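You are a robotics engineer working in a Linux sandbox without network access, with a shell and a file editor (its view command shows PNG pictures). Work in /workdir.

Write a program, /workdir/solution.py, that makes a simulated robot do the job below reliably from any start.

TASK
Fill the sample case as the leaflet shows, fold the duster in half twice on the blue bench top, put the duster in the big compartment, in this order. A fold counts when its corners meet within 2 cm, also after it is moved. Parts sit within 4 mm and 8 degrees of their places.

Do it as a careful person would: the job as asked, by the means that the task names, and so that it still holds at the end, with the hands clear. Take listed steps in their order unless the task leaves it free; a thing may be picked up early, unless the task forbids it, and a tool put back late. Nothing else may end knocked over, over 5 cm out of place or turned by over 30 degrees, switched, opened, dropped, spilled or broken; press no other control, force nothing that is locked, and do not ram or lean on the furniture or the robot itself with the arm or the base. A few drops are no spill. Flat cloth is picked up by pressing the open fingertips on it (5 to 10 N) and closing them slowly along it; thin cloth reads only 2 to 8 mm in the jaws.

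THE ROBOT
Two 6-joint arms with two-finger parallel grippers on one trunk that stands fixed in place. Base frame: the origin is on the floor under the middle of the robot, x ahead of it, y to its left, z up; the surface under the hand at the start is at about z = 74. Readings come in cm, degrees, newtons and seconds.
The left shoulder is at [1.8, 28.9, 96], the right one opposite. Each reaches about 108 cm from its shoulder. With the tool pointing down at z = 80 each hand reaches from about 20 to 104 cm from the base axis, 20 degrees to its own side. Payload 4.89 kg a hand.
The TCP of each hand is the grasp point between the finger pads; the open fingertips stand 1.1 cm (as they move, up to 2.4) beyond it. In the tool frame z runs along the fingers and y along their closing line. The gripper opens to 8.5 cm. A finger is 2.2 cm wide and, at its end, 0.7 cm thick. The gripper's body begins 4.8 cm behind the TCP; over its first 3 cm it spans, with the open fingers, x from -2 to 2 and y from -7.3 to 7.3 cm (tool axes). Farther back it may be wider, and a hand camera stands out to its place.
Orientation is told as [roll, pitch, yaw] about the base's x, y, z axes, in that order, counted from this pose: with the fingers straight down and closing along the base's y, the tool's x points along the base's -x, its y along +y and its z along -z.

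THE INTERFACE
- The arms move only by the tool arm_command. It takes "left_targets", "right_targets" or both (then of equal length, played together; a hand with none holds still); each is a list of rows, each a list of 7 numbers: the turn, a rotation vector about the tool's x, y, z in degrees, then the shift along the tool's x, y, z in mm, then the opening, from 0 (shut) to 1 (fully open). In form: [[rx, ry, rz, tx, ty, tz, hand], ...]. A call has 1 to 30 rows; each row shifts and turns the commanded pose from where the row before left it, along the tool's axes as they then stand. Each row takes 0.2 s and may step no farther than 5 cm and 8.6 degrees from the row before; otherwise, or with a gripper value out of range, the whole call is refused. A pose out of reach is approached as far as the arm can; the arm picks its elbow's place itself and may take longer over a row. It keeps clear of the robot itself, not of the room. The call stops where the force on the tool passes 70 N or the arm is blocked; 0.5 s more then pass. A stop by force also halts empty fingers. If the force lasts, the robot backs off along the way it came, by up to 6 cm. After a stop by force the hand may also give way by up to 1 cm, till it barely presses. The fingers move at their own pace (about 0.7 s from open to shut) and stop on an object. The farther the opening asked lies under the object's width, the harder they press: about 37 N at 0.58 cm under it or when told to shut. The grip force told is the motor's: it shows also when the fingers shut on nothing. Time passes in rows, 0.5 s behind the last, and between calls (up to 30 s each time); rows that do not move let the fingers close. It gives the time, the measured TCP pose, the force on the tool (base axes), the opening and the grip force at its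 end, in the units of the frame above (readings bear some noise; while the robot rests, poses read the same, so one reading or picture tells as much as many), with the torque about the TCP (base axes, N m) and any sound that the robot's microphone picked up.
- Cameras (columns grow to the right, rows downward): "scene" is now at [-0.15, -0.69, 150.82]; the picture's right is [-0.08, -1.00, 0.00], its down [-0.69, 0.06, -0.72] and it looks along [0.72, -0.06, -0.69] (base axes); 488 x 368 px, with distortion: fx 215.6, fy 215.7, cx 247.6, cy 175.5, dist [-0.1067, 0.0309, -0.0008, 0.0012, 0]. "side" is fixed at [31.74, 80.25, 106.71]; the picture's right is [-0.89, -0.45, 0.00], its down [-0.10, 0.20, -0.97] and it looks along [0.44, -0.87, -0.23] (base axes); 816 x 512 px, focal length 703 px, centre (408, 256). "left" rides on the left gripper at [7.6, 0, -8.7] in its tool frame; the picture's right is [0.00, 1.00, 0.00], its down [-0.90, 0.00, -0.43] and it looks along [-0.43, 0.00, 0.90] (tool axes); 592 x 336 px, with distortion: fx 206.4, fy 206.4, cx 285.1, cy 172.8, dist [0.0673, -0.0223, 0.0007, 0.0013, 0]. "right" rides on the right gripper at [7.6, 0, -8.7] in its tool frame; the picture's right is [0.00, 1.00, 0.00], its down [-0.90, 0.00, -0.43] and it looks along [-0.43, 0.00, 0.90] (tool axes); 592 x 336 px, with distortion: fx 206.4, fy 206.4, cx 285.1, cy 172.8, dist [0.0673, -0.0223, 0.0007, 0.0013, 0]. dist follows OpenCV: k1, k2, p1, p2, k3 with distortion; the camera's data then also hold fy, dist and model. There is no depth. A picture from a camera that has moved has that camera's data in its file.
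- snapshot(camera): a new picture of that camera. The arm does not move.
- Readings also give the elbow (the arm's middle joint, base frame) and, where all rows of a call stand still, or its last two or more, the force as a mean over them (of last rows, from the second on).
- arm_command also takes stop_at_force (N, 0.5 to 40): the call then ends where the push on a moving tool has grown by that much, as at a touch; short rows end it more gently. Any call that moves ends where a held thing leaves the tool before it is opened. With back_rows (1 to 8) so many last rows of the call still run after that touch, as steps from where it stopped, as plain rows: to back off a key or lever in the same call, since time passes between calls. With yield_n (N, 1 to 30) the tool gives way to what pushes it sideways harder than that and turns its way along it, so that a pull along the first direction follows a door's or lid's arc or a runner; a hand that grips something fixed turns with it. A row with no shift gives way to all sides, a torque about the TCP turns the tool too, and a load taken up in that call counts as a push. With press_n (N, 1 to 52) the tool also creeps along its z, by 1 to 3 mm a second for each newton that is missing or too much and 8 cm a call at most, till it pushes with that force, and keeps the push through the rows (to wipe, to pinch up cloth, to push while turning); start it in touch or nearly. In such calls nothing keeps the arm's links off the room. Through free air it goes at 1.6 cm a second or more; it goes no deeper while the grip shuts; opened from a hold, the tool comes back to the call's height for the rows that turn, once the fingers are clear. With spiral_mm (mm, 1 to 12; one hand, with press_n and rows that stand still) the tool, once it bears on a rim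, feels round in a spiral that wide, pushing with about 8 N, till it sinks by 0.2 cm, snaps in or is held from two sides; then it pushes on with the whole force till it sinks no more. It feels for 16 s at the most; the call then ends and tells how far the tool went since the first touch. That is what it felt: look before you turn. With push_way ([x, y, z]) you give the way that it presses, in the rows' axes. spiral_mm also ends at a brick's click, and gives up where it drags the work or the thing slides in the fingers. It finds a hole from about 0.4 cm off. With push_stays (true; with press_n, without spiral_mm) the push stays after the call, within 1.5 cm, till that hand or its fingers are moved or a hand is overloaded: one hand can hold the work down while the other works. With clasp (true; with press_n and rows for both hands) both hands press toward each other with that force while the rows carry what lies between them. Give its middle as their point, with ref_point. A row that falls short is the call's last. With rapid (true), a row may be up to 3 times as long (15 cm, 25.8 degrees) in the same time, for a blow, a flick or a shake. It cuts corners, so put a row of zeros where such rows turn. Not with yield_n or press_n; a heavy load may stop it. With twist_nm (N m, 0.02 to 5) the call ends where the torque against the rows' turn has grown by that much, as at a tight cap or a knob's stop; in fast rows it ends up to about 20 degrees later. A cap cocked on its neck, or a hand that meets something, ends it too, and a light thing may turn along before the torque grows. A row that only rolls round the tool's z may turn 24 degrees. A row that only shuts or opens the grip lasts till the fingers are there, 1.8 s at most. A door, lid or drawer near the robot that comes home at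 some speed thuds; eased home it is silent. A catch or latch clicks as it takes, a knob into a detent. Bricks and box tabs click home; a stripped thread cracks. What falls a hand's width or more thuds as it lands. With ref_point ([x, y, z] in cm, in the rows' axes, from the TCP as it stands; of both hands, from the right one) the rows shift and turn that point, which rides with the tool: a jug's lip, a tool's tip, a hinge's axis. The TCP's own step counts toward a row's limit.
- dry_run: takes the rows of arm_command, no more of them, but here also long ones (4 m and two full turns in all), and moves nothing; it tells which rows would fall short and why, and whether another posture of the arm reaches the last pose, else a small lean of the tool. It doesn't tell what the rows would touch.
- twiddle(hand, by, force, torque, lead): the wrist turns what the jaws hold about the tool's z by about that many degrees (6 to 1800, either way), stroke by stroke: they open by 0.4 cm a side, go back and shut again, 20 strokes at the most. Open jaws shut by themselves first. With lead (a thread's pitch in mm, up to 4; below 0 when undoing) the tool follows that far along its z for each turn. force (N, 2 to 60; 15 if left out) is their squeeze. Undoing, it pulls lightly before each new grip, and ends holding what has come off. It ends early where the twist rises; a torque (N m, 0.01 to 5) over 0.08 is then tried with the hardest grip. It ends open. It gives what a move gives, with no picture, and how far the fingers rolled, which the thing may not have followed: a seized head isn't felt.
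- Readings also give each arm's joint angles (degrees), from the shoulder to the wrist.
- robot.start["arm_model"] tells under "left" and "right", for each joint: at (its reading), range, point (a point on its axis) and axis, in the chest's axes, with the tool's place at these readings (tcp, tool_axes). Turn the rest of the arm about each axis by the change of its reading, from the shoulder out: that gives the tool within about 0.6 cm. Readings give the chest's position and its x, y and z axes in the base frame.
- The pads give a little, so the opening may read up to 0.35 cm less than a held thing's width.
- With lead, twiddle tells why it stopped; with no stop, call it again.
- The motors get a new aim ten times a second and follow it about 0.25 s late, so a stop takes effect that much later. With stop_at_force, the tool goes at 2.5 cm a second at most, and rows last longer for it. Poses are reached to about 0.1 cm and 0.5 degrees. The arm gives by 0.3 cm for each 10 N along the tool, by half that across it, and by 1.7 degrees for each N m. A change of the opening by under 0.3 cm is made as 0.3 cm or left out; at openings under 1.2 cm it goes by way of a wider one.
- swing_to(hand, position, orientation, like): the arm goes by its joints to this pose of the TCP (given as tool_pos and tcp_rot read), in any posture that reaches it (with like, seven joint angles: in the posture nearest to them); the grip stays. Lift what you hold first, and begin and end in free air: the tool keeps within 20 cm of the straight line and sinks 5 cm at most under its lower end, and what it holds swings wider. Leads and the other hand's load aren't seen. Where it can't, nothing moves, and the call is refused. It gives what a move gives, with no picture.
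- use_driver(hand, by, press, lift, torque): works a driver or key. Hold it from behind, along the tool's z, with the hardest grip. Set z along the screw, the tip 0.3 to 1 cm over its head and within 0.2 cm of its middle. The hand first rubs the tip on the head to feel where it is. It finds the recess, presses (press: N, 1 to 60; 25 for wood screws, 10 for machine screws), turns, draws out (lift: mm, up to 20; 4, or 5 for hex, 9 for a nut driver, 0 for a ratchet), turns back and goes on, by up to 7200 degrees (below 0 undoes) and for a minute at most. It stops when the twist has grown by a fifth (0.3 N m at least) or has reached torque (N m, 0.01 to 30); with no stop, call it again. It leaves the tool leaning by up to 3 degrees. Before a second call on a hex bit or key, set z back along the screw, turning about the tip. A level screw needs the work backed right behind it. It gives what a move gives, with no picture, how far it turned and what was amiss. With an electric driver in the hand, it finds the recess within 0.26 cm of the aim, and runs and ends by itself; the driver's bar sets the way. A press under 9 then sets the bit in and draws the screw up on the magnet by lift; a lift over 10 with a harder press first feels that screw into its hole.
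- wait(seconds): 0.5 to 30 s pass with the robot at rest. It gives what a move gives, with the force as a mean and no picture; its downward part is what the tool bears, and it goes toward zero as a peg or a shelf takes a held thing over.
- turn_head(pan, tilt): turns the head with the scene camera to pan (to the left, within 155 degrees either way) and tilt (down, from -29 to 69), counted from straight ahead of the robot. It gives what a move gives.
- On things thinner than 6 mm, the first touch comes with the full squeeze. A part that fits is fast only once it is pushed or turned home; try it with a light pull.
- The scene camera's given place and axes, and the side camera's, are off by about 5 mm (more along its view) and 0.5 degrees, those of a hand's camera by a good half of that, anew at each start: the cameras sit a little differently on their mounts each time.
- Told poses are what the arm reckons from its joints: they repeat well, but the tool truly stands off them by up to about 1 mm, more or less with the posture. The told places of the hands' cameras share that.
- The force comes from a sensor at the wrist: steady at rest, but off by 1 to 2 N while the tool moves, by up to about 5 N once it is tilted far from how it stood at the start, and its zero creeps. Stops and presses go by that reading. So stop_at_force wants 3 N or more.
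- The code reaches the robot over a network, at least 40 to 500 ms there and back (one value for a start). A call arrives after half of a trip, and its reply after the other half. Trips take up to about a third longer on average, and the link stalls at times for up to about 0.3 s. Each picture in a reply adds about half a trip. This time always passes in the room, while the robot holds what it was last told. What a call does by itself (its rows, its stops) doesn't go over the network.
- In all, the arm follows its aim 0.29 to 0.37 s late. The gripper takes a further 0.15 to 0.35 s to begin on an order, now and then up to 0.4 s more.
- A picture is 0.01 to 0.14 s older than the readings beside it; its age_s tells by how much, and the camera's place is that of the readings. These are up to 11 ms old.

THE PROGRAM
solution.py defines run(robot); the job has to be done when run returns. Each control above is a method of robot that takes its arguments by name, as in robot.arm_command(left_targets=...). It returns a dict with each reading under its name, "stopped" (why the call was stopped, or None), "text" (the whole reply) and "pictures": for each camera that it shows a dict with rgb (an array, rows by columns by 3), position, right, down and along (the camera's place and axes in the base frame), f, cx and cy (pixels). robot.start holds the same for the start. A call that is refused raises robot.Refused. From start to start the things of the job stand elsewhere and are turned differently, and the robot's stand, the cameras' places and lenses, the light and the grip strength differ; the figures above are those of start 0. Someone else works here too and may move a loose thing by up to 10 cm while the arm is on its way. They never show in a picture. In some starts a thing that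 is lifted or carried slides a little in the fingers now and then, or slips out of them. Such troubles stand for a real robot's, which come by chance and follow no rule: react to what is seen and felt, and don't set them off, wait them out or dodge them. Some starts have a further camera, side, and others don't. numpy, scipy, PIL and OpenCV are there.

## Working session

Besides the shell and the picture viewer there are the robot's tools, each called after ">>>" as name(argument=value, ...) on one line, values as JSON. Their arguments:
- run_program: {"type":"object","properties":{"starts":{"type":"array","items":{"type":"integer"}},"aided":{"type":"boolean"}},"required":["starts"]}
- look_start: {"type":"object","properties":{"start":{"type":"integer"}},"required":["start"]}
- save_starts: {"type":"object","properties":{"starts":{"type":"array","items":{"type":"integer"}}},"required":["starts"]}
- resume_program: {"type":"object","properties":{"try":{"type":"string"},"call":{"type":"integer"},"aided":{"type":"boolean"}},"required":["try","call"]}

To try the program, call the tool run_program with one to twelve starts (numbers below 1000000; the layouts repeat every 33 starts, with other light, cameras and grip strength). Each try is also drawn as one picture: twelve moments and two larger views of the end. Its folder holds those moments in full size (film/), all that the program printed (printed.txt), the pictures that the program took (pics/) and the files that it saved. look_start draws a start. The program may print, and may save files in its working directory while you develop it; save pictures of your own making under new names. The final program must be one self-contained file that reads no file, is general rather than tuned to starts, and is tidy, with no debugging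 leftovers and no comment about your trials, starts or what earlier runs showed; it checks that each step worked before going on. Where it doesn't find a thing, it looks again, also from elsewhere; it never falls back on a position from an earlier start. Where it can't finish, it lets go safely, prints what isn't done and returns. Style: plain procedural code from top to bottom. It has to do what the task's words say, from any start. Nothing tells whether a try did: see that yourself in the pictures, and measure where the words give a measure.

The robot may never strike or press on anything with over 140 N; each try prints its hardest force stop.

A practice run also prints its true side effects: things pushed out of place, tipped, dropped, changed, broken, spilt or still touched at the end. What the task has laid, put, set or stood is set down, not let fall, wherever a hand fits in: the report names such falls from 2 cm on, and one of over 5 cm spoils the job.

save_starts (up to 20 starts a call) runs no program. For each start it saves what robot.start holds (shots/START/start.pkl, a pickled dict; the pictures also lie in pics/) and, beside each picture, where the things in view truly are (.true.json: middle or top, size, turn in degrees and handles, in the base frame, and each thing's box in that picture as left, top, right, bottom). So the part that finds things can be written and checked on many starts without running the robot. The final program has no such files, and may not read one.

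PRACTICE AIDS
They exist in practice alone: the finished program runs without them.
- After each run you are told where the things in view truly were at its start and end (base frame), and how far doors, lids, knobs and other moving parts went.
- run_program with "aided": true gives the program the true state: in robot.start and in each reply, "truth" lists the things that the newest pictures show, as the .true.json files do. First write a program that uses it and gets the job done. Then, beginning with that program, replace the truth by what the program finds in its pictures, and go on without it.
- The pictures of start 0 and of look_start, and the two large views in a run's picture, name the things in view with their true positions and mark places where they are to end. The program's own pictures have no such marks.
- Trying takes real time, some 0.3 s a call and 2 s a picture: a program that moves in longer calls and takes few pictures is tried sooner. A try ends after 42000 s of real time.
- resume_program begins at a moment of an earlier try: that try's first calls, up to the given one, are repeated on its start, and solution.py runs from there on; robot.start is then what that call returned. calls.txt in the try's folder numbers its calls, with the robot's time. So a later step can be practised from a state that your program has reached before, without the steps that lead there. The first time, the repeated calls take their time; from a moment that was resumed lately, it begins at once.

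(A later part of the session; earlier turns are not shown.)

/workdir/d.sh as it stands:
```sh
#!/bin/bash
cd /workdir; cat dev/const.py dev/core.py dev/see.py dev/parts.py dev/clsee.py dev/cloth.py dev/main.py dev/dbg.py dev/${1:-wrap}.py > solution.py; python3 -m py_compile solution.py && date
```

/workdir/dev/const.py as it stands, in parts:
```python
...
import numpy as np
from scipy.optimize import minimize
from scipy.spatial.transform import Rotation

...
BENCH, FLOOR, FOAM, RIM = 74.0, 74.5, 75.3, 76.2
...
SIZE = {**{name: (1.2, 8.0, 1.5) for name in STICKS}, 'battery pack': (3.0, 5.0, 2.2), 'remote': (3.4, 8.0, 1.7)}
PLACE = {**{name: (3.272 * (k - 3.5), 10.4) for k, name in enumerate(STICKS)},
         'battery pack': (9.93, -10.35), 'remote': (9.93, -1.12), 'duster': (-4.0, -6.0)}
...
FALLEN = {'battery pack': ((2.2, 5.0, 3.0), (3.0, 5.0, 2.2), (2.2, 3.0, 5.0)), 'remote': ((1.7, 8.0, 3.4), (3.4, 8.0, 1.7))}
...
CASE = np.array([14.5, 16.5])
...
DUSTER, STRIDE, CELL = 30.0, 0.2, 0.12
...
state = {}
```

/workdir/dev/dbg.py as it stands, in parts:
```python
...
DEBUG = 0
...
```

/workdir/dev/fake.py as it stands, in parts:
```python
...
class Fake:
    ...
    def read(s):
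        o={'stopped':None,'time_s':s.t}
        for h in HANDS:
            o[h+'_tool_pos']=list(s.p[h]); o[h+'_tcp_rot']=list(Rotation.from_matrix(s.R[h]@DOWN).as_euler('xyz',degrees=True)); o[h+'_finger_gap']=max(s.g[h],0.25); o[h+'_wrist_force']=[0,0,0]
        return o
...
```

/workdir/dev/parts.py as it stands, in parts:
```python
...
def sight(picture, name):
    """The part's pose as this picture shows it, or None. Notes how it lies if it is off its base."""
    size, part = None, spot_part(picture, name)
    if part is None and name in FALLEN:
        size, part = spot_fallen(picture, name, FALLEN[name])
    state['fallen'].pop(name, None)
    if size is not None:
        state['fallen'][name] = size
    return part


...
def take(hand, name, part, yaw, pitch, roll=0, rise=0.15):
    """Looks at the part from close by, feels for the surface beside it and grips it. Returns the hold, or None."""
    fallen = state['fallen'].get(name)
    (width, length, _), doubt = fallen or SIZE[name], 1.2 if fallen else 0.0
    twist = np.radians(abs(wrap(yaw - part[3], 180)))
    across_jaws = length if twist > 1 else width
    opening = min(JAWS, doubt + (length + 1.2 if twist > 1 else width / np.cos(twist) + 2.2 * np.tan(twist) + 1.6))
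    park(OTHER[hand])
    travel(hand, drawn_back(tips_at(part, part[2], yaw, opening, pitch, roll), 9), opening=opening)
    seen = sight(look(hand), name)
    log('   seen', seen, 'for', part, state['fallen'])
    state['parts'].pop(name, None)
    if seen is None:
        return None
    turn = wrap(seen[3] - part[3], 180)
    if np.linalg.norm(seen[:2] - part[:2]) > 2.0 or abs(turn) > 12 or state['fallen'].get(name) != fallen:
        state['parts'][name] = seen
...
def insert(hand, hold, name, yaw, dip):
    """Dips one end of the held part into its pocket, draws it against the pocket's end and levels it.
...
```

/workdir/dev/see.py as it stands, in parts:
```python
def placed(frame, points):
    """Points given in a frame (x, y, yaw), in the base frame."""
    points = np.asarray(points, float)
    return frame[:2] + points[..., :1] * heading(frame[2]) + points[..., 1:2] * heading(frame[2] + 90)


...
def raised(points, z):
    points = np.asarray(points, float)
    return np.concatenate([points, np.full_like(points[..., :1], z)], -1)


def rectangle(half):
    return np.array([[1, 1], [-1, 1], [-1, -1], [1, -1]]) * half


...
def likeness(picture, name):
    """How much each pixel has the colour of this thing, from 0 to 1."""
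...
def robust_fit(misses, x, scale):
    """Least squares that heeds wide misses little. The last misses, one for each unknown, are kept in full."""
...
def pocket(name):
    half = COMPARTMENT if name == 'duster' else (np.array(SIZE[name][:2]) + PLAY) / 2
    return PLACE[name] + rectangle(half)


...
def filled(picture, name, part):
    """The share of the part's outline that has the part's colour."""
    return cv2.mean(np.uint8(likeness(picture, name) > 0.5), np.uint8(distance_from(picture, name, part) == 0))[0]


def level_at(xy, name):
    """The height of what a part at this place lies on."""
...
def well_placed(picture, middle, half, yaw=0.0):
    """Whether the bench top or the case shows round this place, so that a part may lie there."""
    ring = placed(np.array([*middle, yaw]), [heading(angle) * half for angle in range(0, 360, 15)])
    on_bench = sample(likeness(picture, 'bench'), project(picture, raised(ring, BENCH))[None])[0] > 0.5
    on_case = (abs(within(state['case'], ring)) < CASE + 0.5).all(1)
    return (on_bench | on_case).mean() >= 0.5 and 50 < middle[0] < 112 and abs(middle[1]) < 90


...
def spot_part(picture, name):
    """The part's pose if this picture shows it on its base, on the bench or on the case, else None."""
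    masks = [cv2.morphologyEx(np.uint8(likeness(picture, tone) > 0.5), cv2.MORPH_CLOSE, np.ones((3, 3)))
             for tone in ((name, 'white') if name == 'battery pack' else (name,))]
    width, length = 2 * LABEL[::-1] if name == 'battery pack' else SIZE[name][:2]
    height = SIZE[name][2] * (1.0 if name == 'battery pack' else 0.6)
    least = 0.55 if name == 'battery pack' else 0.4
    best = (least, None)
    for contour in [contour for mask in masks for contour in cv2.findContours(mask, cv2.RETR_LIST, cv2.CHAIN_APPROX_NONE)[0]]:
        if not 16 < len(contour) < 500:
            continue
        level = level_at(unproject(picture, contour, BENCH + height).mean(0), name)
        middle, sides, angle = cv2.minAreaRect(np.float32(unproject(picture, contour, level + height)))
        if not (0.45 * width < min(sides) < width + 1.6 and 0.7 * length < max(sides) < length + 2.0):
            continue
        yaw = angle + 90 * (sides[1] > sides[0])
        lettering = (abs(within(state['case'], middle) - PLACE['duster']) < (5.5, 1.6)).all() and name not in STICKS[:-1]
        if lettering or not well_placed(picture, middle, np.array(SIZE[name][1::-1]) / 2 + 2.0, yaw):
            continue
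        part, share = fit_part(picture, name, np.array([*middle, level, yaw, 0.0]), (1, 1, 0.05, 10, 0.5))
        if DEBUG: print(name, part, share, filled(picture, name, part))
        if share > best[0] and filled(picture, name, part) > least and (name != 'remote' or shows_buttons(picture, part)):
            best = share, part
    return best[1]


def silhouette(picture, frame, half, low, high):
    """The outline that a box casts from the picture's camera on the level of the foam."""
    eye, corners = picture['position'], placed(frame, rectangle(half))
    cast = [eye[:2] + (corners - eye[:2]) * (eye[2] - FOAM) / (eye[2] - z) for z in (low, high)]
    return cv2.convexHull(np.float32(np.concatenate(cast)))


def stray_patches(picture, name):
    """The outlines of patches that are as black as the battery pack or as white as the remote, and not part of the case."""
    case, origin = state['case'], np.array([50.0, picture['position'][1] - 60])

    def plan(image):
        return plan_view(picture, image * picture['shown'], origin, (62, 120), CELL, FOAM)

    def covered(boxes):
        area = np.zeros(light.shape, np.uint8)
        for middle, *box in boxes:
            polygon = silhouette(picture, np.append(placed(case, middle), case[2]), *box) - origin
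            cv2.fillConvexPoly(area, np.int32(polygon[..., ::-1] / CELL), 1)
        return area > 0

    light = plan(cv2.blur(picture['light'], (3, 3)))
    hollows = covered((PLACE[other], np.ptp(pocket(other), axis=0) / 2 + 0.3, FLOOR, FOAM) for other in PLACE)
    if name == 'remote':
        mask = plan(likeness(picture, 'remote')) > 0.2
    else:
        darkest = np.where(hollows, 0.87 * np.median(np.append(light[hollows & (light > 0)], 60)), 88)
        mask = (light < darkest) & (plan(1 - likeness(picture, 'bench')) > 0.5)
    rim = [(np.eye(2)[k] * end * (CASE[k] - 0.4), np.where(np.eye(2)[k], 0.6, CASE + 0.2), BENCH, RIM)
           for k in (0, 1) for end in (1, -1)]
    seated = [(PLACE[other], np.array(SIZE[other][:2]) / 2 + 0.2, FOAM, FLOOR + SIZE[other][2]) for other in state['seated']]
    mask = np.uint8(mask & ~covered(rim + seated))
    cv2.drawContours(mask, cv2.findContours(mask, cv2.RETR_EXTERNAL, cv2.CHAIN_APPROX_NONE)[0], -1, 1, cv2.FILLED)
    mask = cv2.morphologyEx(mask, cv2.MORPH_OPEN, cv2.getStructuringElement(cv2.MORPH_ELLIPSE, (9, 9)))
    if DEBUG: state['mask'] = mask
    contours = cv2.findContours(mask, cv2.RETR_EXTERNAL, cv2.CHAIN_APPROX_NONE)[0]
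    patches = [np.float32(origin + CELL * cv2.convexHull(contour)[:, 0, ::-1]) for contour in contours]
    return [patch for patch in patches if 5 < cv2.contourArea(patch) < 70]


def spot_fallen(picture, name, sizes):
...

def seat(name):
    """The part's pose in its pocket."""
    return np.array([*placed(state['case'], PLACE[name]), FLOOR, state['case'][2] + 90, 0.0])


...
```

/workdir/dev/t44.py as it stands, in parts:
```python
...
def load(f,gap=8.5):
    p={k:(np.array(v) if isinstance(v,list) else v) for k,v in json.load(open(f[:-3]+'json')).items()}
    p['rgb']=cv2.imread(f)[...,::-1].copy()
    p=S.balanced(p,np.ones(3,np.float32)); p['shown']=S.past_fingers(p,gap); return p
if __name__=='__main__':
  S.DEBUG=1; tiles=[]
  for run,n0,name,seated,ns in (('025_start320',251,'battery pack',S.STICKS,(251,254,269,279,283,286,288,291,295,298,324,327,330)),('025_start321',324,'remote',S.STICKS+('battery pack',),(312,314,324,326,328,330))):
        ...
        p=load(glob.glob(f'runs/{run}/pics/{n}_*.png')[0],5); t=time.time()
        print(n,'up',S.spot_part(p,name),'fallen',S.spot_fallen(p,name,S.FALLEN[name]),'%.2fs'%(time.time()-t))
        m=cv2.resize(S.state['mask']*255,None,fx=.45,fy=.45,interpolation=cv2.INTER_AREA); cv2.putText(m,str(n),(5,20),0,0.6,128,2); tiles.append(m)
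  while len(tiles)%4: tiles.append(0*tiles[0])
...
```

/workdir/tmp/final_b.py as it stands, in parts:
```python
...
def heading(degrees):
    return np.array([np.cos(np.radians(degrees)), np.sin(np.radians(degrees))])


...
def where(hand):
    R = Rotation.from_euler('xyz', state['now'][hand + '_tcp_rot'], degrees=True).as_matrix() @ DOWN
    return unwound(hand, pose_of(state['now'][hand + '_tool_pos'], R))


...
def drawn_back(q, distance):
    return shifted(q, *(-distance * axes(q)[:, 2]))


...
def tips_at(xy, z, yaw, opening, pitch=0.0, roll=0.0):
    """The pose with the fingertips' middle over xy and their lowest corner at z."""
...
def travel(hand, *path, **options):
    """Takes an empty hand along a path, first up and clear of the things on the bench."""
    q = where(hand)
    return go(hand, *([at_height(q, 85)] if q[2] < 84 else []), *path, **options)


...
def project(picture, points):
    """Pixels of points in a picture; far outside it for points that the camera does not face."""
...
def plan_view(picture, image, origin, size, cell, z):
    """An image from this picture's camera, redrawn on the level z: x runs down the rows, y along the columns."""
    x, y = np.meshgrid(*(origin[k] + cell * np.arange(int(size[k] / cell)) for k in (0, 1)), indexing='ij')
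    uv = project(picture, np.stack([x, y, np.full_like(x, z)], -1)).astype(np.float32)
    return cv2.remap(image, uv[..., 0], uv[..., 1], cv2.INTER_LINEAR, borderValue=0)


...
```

View /workdir/tmp/a.png

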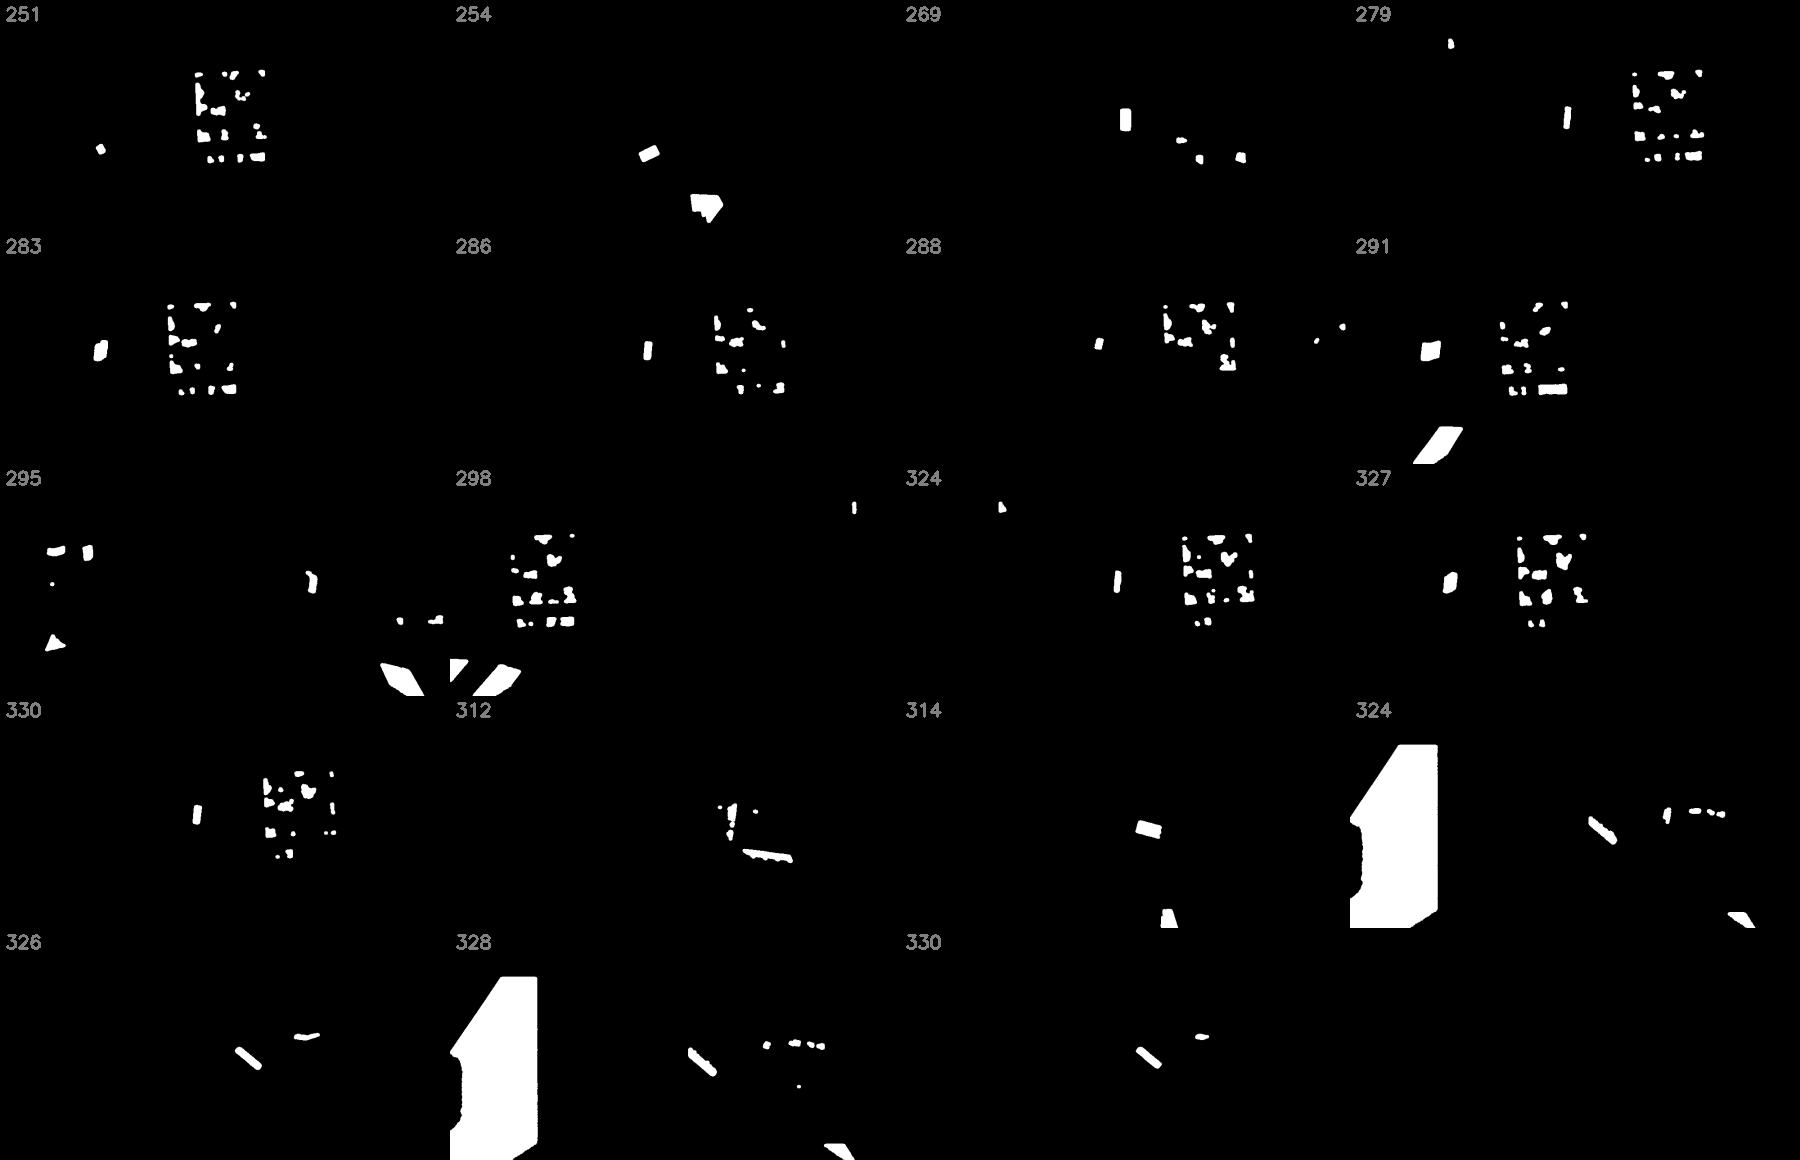

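```bash
cd /workdir && cat > dev/t45.py <<'E'
exec(open('dev/t44.py').read().split("if __name__")[0])
tiles=[]
for n in (279,283,286,288,291,295):
    p=load(glob.glob(f'runs/025_start320/pics/{n}_*.png')[0],5)
    u,v=S.project(p,[81.3,-10.3,75.5]).astype(int)
    im=p['rgb'].copy()[max(v-30,0):v+30,u-30:u+30,::-1]; im=cv2.resize(im,(420,420),interpolation=cv2.INTER_NEAREST)
    box=S.raised(S.placed(np.array([81.3,-10.3,175]),S.rectangle((2.5,1.1))),74); box=np.vstack([box,box+[0,0,3]])
    px=(S.project(p,box)-[u-30,max(v-30,0)]+.5)*7
    cv2.polylines(im,[cv2.convexHull(np.int32(px))],True,(0,0,255),1); tiles.append(im)
    print(n,np.int32(p['light'][v,u-12:u+12])); print('  ',np.round(S.likeness(p,'bench')[v,u-12:u+12],1))
cv2.imwrite('tmp/a.png',np.vstack([np.hstack(tiles[:3]),np.hstack(tiles[3:])]))
E
python3 dev/t45.py
```

```text
279 [129 126 123 119 114 109 105  99  56  45  48  46  46  45  45  46  45  58
  88  97  99 102 107 111]
   [1. 1. 1. 1. 1. 1. 1. 1. 1. 0. 0. 0. 0. 0. 0. 0. 0. 1. 1. 1. 1. 1. 1. 1.]
283 [147 149 137  87  52  48  49  50  50  49  51  50  47  40  36  34  33  31
  29  30  50  76  89  96]
   [1.  1.  1.  1.  1.  0.  0.  0.  0.  0.  0.  0.  0.  0.  0.2 0.2 0.2 0.1
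 0.  0.  1.  1.  1.  1. ]
286 [115 115 112  57  43  45  46  47  47  45  44  47  45  47  45  45  44  41
  47  54  60  78  84  90]
   [1.  1.  1.  1.  0.2 0.  0.  0.  0.  0.  0.  0.  0.  0.  0.  0.  0.  0.
 0.5 1.  1.  1.  1.  1. ]
288 [120 119 116 114 108  74  48  46  44  45  46  44  45  45  45  46  45  42
  61  79  90  93  95  98]
   [1.  1.  1.  1.  1.  1.  0.8 0.  0.  0.  0.  0.  0.  0.  0.  0.  0.  0.5
 1.  1.  1.  1.  1.  1. ]
291 [52 51 50 52 50 48 46 40 35 34 34 35 35 34 34 33 32 33 31 34 31 31 29 26]
   [0.  0.  0.  0.  0.  0.  0.  0.  0.2 0.2 0.2 0.3 0.3 0.2 0.2 0.2 0.1 0.2
 0.1 0.2 0.1 0.1 0.  0. ]
295 [119 112 108 102  99  95 117 118  79  66 114 146 112  50  39  46  48  48
  46  46  45  47  46  64]
   [1.  1.  1.  1.  1.  1.  0.  0.  0.  0.  0.  0.  0.  0.  0.  0.  0.  0.
 0.  0.  0.  0.  0.4 1. ]
```

View /workdir/tmp/a.png

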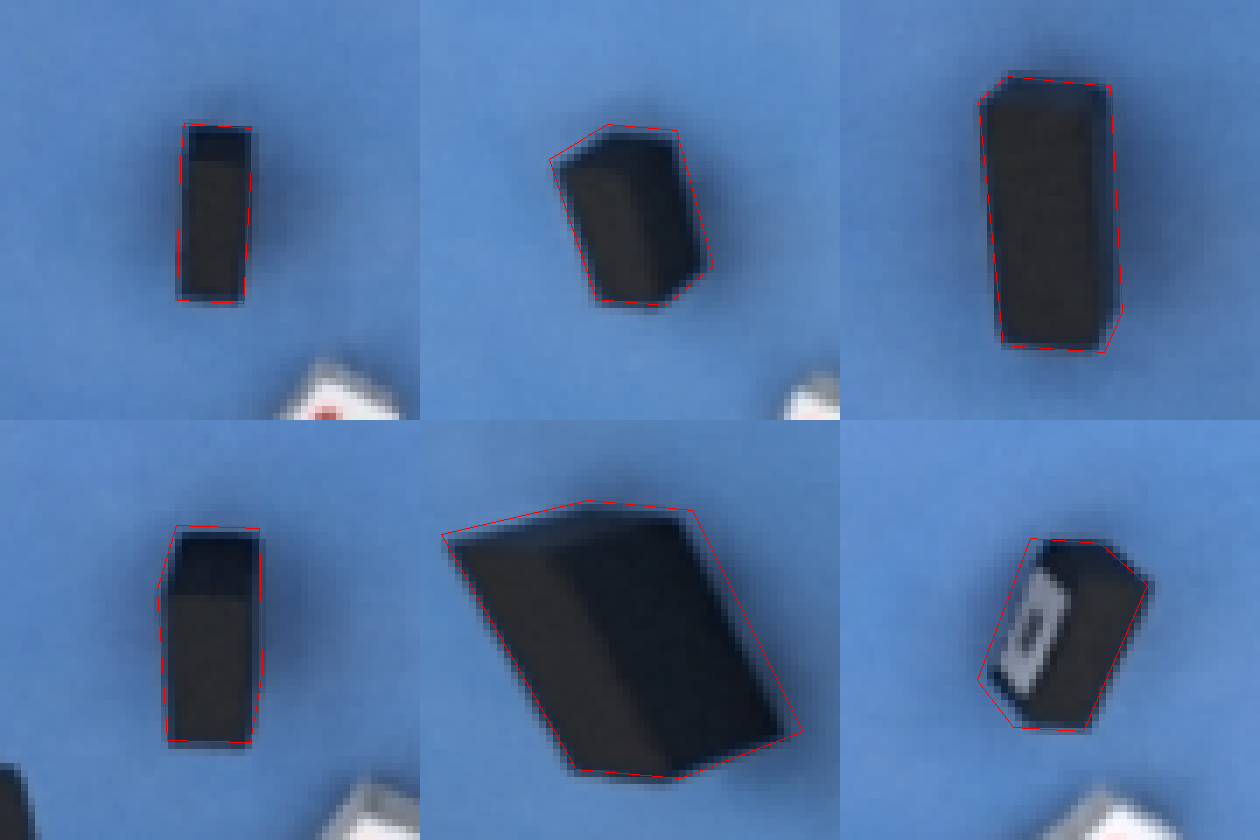

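```bash
cd /workdir && python3 - <<'E'
s=open('dev/see.py').read()
a=s.index('def silhouette'); b=s.index('def seat(name)')
s=s[:a]+'''def silhouette(picture, frame, half, low, high):
    """The corners of a box, as the picture's camera casts them on the level of the foam."""
    eye, corners = picture['position'], placed(frame, rectangle(half))
    return np.concatenate([eye[:2] + (corners - eye[:2]) * (eye[2] - FOAM) / (eye[2] - z) for z in (low, high)])


def stray_patches(picture, name):
    """The outlines of patches that are as black as the battery pack or as white as the remote, and not part of the case."""
    case, origin = state['case'], np.array([50.0, picture['position'][1] - 60])

    def plan(image):
        return plan_view(picture, image * picture['shown'], origin, (62, 120), CELL, FOAM)

    def covered(boxes):
        area = np.zeros(light.shape, np.uint8)
        for middle, *box in boxes:
            corners = silhouette(picture, np.append(placed(case, middle), case[2]), *box) - origin
            cv2.fillConvexPoly(area, cv2.convexHull(np.int32(corners[:, ::-1] / CELL)), 1)
        return area > 0

    light = plan(cv2.blur(picture['light'], (2, 2)))
    inside = covered([((0, 0), CASE, BENCH, RIM)])
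    if name == 'remote':
        mask = plan(likeness(picture, 'shaded white')) > np.where(inside, 0.7, 0.4)
    else:
        # The case's hollows are nearly as dark as the pack. Off the case, its grey label counts too.
        hollows = covered((PLACE[other], np.ptp(pocket(other), axis=0) / 2 + 0.3, FLOOR, FOAM) for other in PLACE)
        limit = np.where(inside | (plan(likeness(picture, 'bench')) > 0.5), 72.0, 150.0)
        limit[hollows] = 0.8 * np.median(np.append(light[hollows & (light > 0)], 60))
        mask = (light > 0) & (light < limit)
    rim = [(np.eye(2)[k] * end * (CASE[k] - 0.4), np.where(np.eye(2)[k], 0.6, CASE + 0.2), BENCH, RIM)
           for k in (0, 1) for end in (1, -1)]
    seated = [(PLACE[other], np.array(SIZE[other][:2]) / 2 + 0.2, FOAM, FLOOR + SIZE[other][2]) for other in state['seated']]
    mask = np.uint8(mask & ~covered(rim + seated))
    cv2.drawContours(mask, cv2.findContours(mask, cv2.RETR_EXTERNAL, cv2.CHAIN_APPROX_NONE)[0], -1, 1, cv2.FILLED)
    mask = cv2.morphologyEx(mask, cv2.MORPH_OPEN, np.ones((7, 7)))
    if DEBUG: state['mask'] = mask
    contours = cv2.findContours(mask, cv2.RETR_EXTERNAL, cv2.CHAIN_APPROX_NONE)[0]
    return [origin + CELL * contour[:, 0, ::-1] for contour in contours
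            if 7 < cv2.contourArea(contour) * CELL ** 2 < 70
            and cv2.contourArea(contour) > 0.8 * cv2.contourArea(cv2.convexHull(contour))]


def spot_fallen(picture, name, sizes):
    """With which of these sizes the part lies, and its pose, from its silhouette. Both are None if it is not to be seen."""
    ways = heading(np.arange(0, 360, 10))

    def misses(x):
        box = silhouette(picture, start + x, np.array(size[1::-1]) / 2, level, level + size[2])
        return np.append((box @ ways).max(0) - (patch @ ways).max(0), x / (10, 10, 100))

    best = (0.3, None, None)
    for patch in stray_patches(picture, name):
        middle = patch.mean(0)
        level = level_at(middle, name)
        for size in sizes if well_placed(picture, middle, np.full(2, 6.5)) else ():
            for start in (np.append(middle, yaw) for yaw in range(0, 180, 30)):
                x = robust_fit(misses, np.zeros(3), 1.0)
                miss = np.sqrt(np.mean(misses(x) ** 2))
                if DEBUG: state.setdefault('m', {}).setdefault((size, *np.round(middle)), []).append((round(miss, 2), *np.round(start + x, 1)))
                if miss < best[0]:
                    best = miss, size, np.insert(start + x, [2, 3], [level, 0.0])
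    return best[1:]


'''+s[b:]
open('dev/see.py','w').write(s)
s=open('dev/const.py').read().replace("from scipy.optimize import minimize\n",""); open('dev/const.py','w').write(s)
s=open('dev/see.py').read().replace("        if DEBUG: print(name, part, share, filled(picture, name, part))\n","        if DEBUG > 1: print(name, part, share, filled(picture, name, part))\n");open('dev/see.py','w').write(s)
s=open('dev/t44.py').read()
s=s.replace("        print(n,'up',S.spot_part(p,name),'fallen',S.spot_fallen(p,name,S.FALLEN[name]),'%.2fs'%(time.time()-t))\n","        S.state['m']={}; print(n,'up',S.spot_part(p,name),'fallen',S.spot_fallen(p,name,S.FALLEN[name]),'%.2fs'%(time.time()-t))\n        [print('     ',k[0],np.array(min(v))) for k,v in S.state['m'].items() if min(v)[0]<0.7]\n").replace("S.DEBUG=1;","S.DEBUG=1; np.set_printoptions(precision=2,suppress=True);")
open('dev/t44.py','w').write(s)
E
grep -n minimize dev/{see,parts,clsee,cloth,main}.py; ./d.sh && python3 dev/t44.py
```

```text
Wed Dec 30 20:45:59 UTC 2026
[81.99 22.69  2.43]
251 up [ 90.76 -20.2   74.   115.81  -0.01] fallen (None, None) 0.50s
254 up [ 90.83 -19.97  74.01 115.69  -0.06] fallen ((3.0, 5.0, 2.2), array([ 90.82, -19.81,  74.  , 114.85,   0.  ])) 0.28s
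      (2.2, 5.0, 3.0) [  0.22  90.7  -19.6  114.6 ]
      (3.0, 5.0, 2.2) [  0.19  90.8  -19.8  114.8 ]
      (2.2, 3.0, 5.0) [  0.2  90.5 -19.1 107.7]
269 up [81.96 -5.43 74.   -0.12  0.12] fallen ((3.0, 5.0, 2.2), array([81.87, -5.39, 74.  ,  0.48,  0.  ])) 0.47s
      (2.2, 5.0, 3.0) [ 0.25 81.5  -5.4   1.  ]
      (3.0, 5.0, 2.2) [ 0.12 81.9  -5.4  -0.  ]
      (2.2, 3.0, 5.0) [ 0.17 80.6  -5.4   0.1 ]
279 up None fallen ((2.2, 3.0, 5.0), array([ 80.75, -10.15,  74.  ,  -4.28,   0.  ])) 0.59s
      (2.2, 5.0, 3.0) [  0.21  81.3  -10.2   -3.9 ]
      (3.0, 5.0, 2.2) [  0.35  81.5  -10.2   -3.9 ]
      (2.2, 3.0, 5.0) [  0.17  80.7  -10.1   -4.3 ]
283 up None fallen (None, None) 0.32s
      (2.2, 5.0, 3.0) [  0.32  81.6  -10.2   -3.9 ]
      (3.0, 5.0, 2.2) [  0.35  81.8  -10.5   -6.3 ]
      (2.2, 3.0, 5.0) [ 0.58 81.   -9.3   0.5 ]
286 up None fallen ((2.2, 5.0, 3.0), array([ 81.31, -10.27,  74.  ,  -4.52,   0.  ])) 0.57s
      (2.2, 5.0, 3.0) [  0.18  81.3  -10.3   -4.5 ]
      (3.0, 5.0, 2.2) [  0.36  81.4  -10.4   -5.1 ]
      (2.2, 3.0, 5.0) [  0.34  81.1  -10.    -2.3 ]
288 up None fallen (None, None) 0.41s
291 up None fallen ((3.0, 5.0, 2.2), array([ 81.65, -10.9 ,  74.  ,  -5.55,   0.  ])) 0.50s
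      (2.2, 5.0, 3.0) [  0.29  81.5  -10.3   -4.2 ]
      (3.0, 5.0, 2.2) [  0.21  81.6  -10.9   -5.6 ]
295 up None fallen ((2.2, 5.0, 3.0), array([81.32, -9.93, 74.  , -6.45,  0.  ])) 0.39s
      (2.2, 5.0, 3.0) [ 0.29 81.3  -9.9  -6.4 ]
      (3.0, 5.0, 2.2) [ 0.33 81.6  -9.7  -2.8 ]
      (2.2, 3.0, 5.0) [  0.52  80.7  -10.6   -7.7 ]
298 up None fallen (None, None) 0.33s
324 up None fallen ((2.2, 3.0, 5.0), array([ 80.77, -10.1 ,  74.  ,  -4.64,   0.  ])) 0.45s
      (2.2, 5.0, 3.0) [  0.25  81.3  -10.1   -4.7 ]
      (3.0, 5.0, 2.2) [  0.39  81.5  -10.2   -4.  ]
      (2.2, 3.0, 5.0) [  0.15  80.8  -10.1   -4.6 ]
327 up None fallen (None, None) 0.40s
      (2.2, 5.0, 3.0) [  0.31  81.5  -10.2   -3.8 ]
      (3.0, 5.0, 2.2) [  0.34  81.8  -10.6   -6.4 ]
      (2.2, 3.0, 5.0) [  0.57  81.    -9.4  173.8 ]
330 up None fallen ((2.2, 5.0, 3.0), array([ 81.36, -10.24,  74.  ,  -4.72,   0.  ])) 0.57s
      (2.2, 5.0, 3.0) [  0.17  81.4  -10.2   -4.7 ]
      (3.0, 5.0, 2.2) [  0.33  81.5  -10.3   -4.9 ]
      (2.2, 3.0, 5.0) [  0.34  81.1  -10.    -2.5 ]
[ 86.75   3.75 262.79]
312 up None fallen (None, None) 0.17s
   buttons [0.51 0.5 ]
314 up [ 85.73 -26.66  74.02  74.86   0.2 ] fallen (None, None) 0.36s
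   buttons [0. 0.]
324 up None fallen ((1.7, 8.0, 3.4), array([ 85.08, -20.07,  74.  ,  51.25,   0.  ])) 0.43s
      (1.7, 8.0, 3.4) [  0.14  85.1  -20.1   51.2 ]
      (3.4, 8.0, 1.7) [  0.45  85.6  -19.9   48.7 ]
   buttons [0. 0.]
326 up None fallen (None, None) 0.28s
      (1.7, 8.0, 3.4) [  0.55  84.3  -20.8   49.4 ]
   buttons [0. 0.]
328 up None fallen ((1.7, 8.0, 3.4), array([ 85.07, -20.11,  74.  ,  51.27,   0.  ])) 0.29s
      (1.7, 8.0, 3.4) [  0.15  85.1  -20.1   51.2 ]
      (3.4, 8.0, 1.7) [  0.46  85.6  -19.9   48.6 ]
   buttons [0. 0.]
330 up None fallen (None, None) 0.25s
```

View /workdir/tmp/a.png

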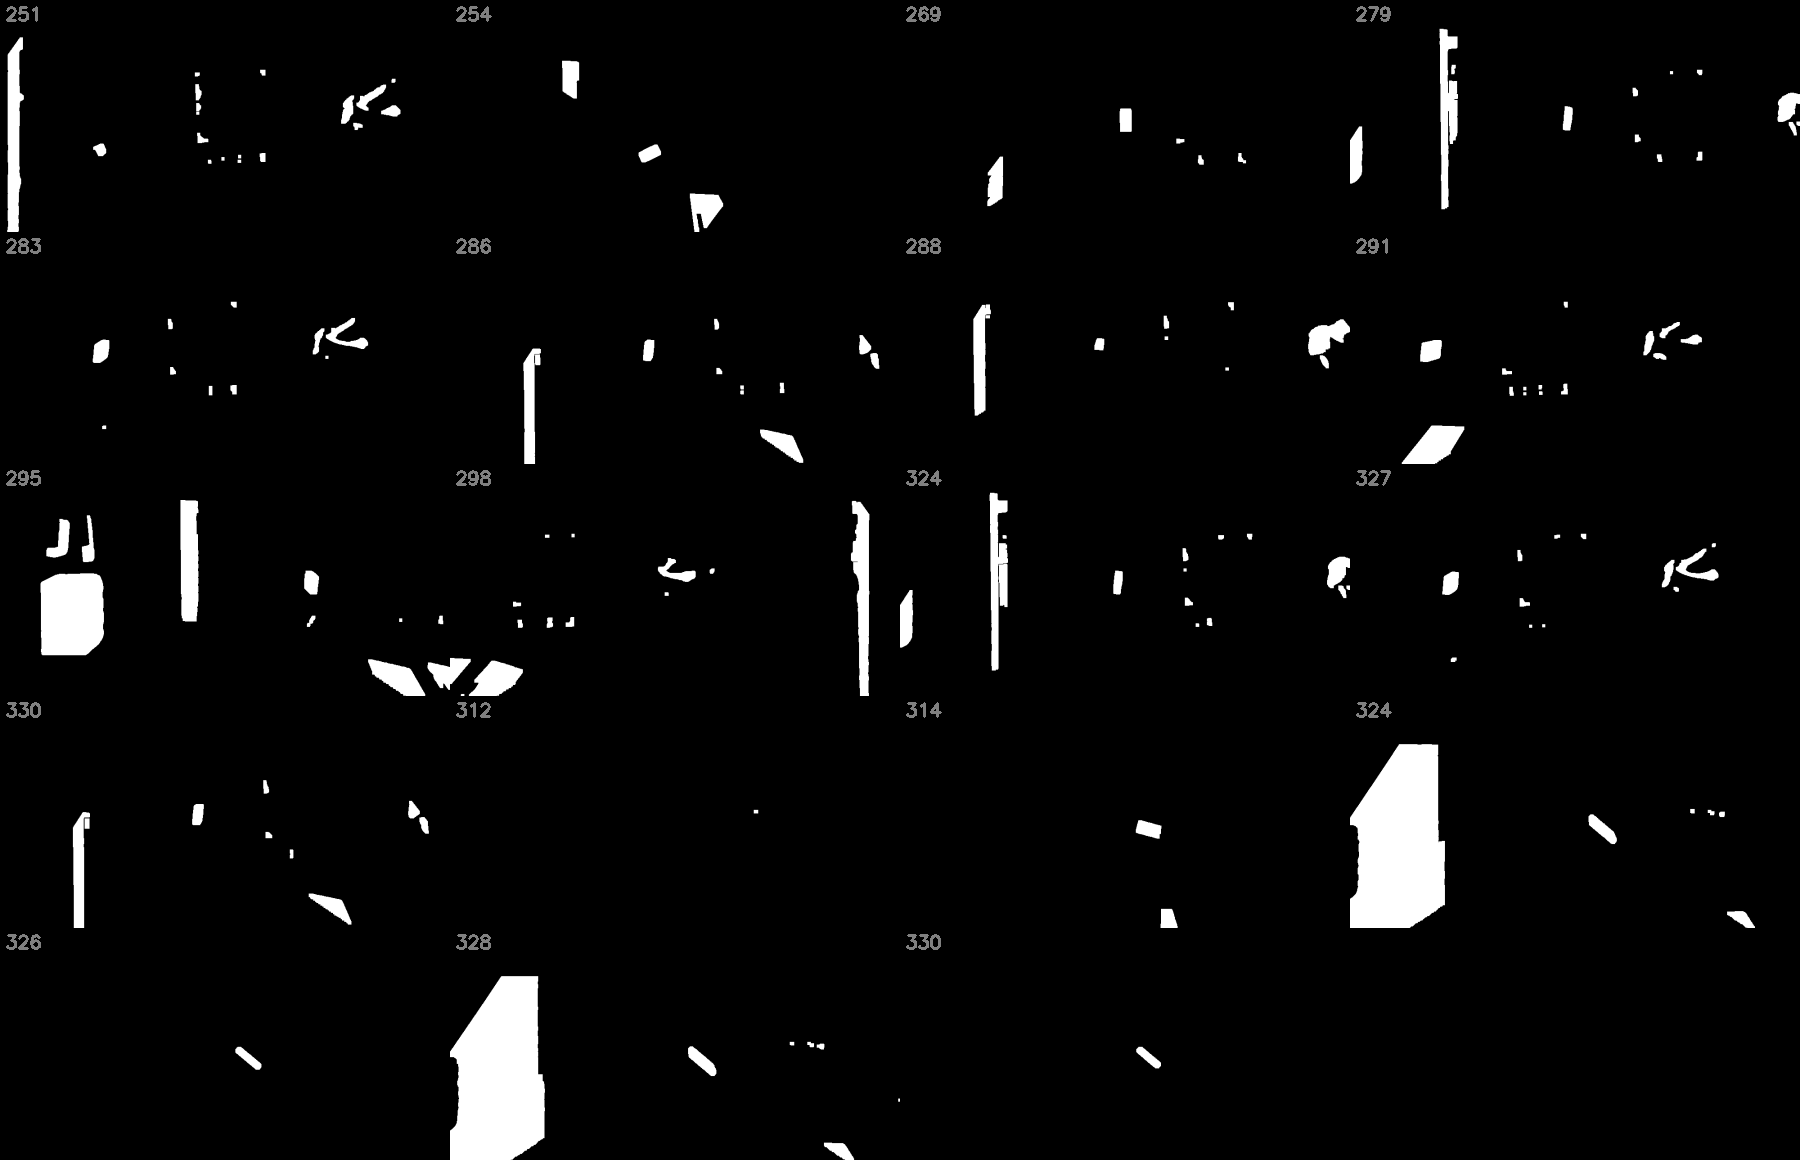

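```bash
cd /workdir && python3 - <<'E'
s=open('dev/see.py').read()
s=s.replace("limit = np.where(inside | (plan(likeness(picture, 'bench')) > 0.5), 72.0, 150.0)","limit = np.where(inside | (plan(likeness(picture, 'shaded label')) < 0.5), 72.0, 150.0)")
a=s.index('def spot_fallen'); b=s.index('def seat(name)')
s=s[:a]+'''def spot_fallen(picture, name):
    """The size with which the part lies and its pose, from its silhouette. Both are None if it is not to be seen."""
    ways = heading(np.arange(0, 360, 10))

    def misses(x):
        box = silhouette(picture, start + x[:3], np.array(size[1::-1]) / 2, level, level + size[2])
        return np.append((box @ ways).max(0) - (patch @ ways).max(0) - x[3], x / (10, 10, 100, 0.4))

    best = (0.25, None, None)
    for patch in stray_patches(picture, name):
        middle = patch.mean(0)
        level = level_at(middle, name)
        for size in FALLEN[name] if well_placed(picture, middle, np.full(2, 6.5)) else ():
            for start in (np.append(middle, yaw) for yaw in range(0, 180, 30)):
                x = robust_fit(misses, np.zeros(4), 1.0)
                # Seen along its length, a part on its side looks much like one on its end, which is the rarer.
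                miss = np.sqrt(np.mean(misses(x) ** 2)) + 0.08 * (size[2] > size[1])
                if DEBUG: state.setdefault('m', {}).setdefault((size, *np.round(middle)), []).append((round(miss, 2), *np.round(start + x[:3], 1), x[3]))
                if miss < best[0]:
                    best = miss, size, np.insert(start + x[:3], [2, 3], [level, 0.0])
    return best[1:]


'''+s[b:]
open('dev/see.py','w').write(s)
s=open('dev/parts.py').read()
s=s.replace("spot_fallen(picture, name, FALLEN[name])","spot_fallen(picture, name)")
s=s.replace("travel(hand, drawn_back(tips_at(part, part[2], yaw, opening, pitch, roll), 9), opening=opening)","travel(hand, drawn_back(tips_at(part, part[2], yaw, opening, pitch, roll), 14 if fallen else 9), opening=opening)")
open('dev/parts.py','w').write(s)
s=open('dev/t44.py').read().replace(",S.FALLEN[name])",")"); open('dev/t44.py','w').write(s)
E
./d.sh && python3 dev/t44.py
```

```text
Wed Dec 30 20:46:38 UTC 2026
[81.99 22.69  2.43]
251 up [ 90.76 -20.2   74.   115.81  -0.01] fallen (None, None) 0.56s
      (2.2, 5.0, 3.0) [  0.66  89.6  -18.1   35.4    1.28]
      (3.0, 5.0, 2.2) [  0.65  89.9  -18.5   27.6    1.25]
254 up [ 90.83 -19.97  74.01 115.69  -0.06] fallen ((3.0, 5.0, 2.2), array([ 90.83, -19.82,  74.  , 114.79,   0.  ])) 0.41s
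      (2.2, 5.0, 3.0) [  0.21  90.7  -19.6  114.6    0.07]
      (3.0, 5.0, 2.2) [  0.12  90.8  -19.8  114.6    0.15]
      (2.2, 3.0, 5.0) [  0.2   90.5  -19.1  113.9   -0.13]
269 up [81.96 -5.43 74.   -0.12  0.12] fallen ((3.0, 5.0, 2.2), array([81.87, -5.39, 74.  ,  0.44,  0.  ])) 0.70s
      (2.2, 5.0, 3.0) [ 0.23 81.5  -5.4   1.4   0.08]
      (3.0, 5.0, 2.2) [ 0.06 81.9  -5.4   0.4   0.09]
      (2.2, 3.0, 5.0) [ 0.24 80.6  -5.4   0.5   0.03]
279 up None fallen ((2.2, 5.0, 3.0), array([ 81.37, -10.14,  74.  ,  -5.49,   0.  ])) 0.48s
      (2.2, 5.0, 3.0) [  0.12  81.4  -10.1   -5.5    0.23]
      (3.0, 5.0, 2.2) [  0.22  81.6  -10.2   -5.4    0.32]
      (2.2, 3.0, 5.0) [  0.21  80.8  -10.1   -5.1   -0.01]
283 up None fallen ((2.2, 5.0, 3.0), array([ 81.56, -10.23,  74.  ,  -4.42,   0.  ])) 0.33s
      (2.2, 5.0, 3.0) [  0.13  81.6  -10.2   -4.4    0.28]
      (3.0, 5.0, 2.2) [  0.2   81.8  -10.6   -6.3    0.28]
      (2.2, 3.0, 5.0) [ 0.57 81.1  -9.3  -1.3   0.27]
286 up None fallen ((2.2, 5.0, 3.0), array([ 81.32, -10.27,  74.  ,  -4.57,   0.  ])) 0.57s
      (2.2, 5.0, 3.0) [  0.08  81.3  -10.3   -4.6    0.16]
      (3.0, 5.0, 2.2) [  0.2   81.4  -10.4   -5.4    0.28]
      (2.2, 3.0, 5.0) [  0.38  81.1  -10.    -1.8   -0.16]
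288 up None fallen (None, None) 0.39s
291 up None fallen ((2.2, 5.0, 3.0), array([ 81.5 , -10.37,  74.  ,  -4.52,   0.  ])) 0.37s
      (2.2, 5.0, 3.0) [  0.13  81.5  -10.4   -4.5    0.25]
      (3.0, 5.0, 2.2) [  0.13  81.7  -10.9   -5.6    0.16]
295 up None fallen ((2.2, 5.0, 3.0), array([81.32, -9.92, 74.  , -6.06,  0.  ])) 0.38s
      (2.2, 5.0, 3.0) [ 0.13 81.3  -9.9  -6.1   0.24]
      (3.0, 5.0, 2.2) [ 0.18 81.6  -9.7  -4.    0.26]
      (2.2, 3.0, 5.0) [  0.56  80.7  -10.6  -10.1    0.18]
298 up None fallen (None, None) 0.25s
324 up None fallen ((2.2, 5.0, 3.0), array([ 81.35, -10.12,  74.  ,  -5.41,   0.  ])) 0.35s
      (2.2, 5.0, 3.0) [  0.12  81.4  -10.1   -5.4    0.24]
      (3.0, 5.0, 2.2) [  0.23  81.6  -10.1   -5.2    0.33]
      (2.2, 3.0, 5.0) [  0.22  80.8  -10.1   -4.9    0.  ]
327 up None fallen ((2.2, 5.0, 3.0), array([ 81.55, -10.26,  74.  ,  -4.3 ,   0.  ])) 0.28s
      (2.2, 5.0, 3.0) [  0.13  81.6  -10.3   -4.3    0.27]
      (3.0, 5.0, 2.2) [  0.18  81.8  -10.6   -6.2    0.27]
      (2.2, 3.0, 5.0) [ 0.56 81.   -9.4  -1.5   0.26]
330 up None fallen ((2.2, 5.0, 3.0), array([ 81.36, -10.25,  74.  ,  -4.75,   0.  ])) 0.46s
      (2.2, 5.0, 3.0) [  0.07  81.4  -10.2   -4.8    0.14]
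      (3.0, 5.0, 2.2) [  0.19  81.5  -10.3   -5.4    0.26]
      (2.2, 3.0, 5.0) [  0.36  81.1  -10.    -1.7   -0.17]
[ 86.75   3.75 262.79]
312 up None fallen (None, None) 0.16s
   buttons [0.51 0.5 ]
314 up [ 85.73 -26.66  74.02  74.86   0.2 ] fallen (None, None) 0.27s
      (3.4, 8.0, 1.7) [  0.38  85.5  -27.6   74.9    0.54]
   buttons [0. 0.]
324 up None fallen ((1.7, 8.0, 3.4), array([ 85.08, -20.07,  74.  ,  51.44,   0.  ])) 0.31s
      (3.4, 8.0, 1.7) [  0.63 109.8   17.5   68.2    1.11]
      (1.7, 8.0, 3.4) [  0.1   85.1  -20.1   51.4    0.09]
      (3.4, 8.0, 1.7) [  0.39  85.6  -19.9   48.4    0.23]
   buttons [0. 0.]
326 up None fallen (None, None) 0.23s
      (1.7, 8.0, 3.4) [  0.29  84.4  -20.7   48.1    0.45]
      (3.4, 8.0, 1.7) [  0.36  84.7  -20.2   49.7    0.58]
   buttons [0. 0.]
328 up None fallen ((1.7, 8.0, 3.4), array([ 85.08, -20.11,  74.  ,  51.46,   0.  ])) 0.28s
      (1.7, 8.0, 3.4) [  0.69 108.7   16.1   85.6    1.22]
      (3.4, 8.0, 1.7) [  0.57 109.7   17.    68.6    0.93]
      (1.7, 8.0, 3.4) [  0.11  85.1  -20.1   51.4    0.09]
      (3.4, 8.0, 1.7) [  0.4   85.7  -19.9   47.9    0.23]
   buttons [0. 0.]
330 up None fallen (None, None) 0.23s
      (1.7, 8.0, 3.4) [  0.38  84.1  -20.9   47.8    0.6 ]
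      (3.4, 8.0, 1.7) [  0.38  84.5  -20.4   49.2    0.72]
```

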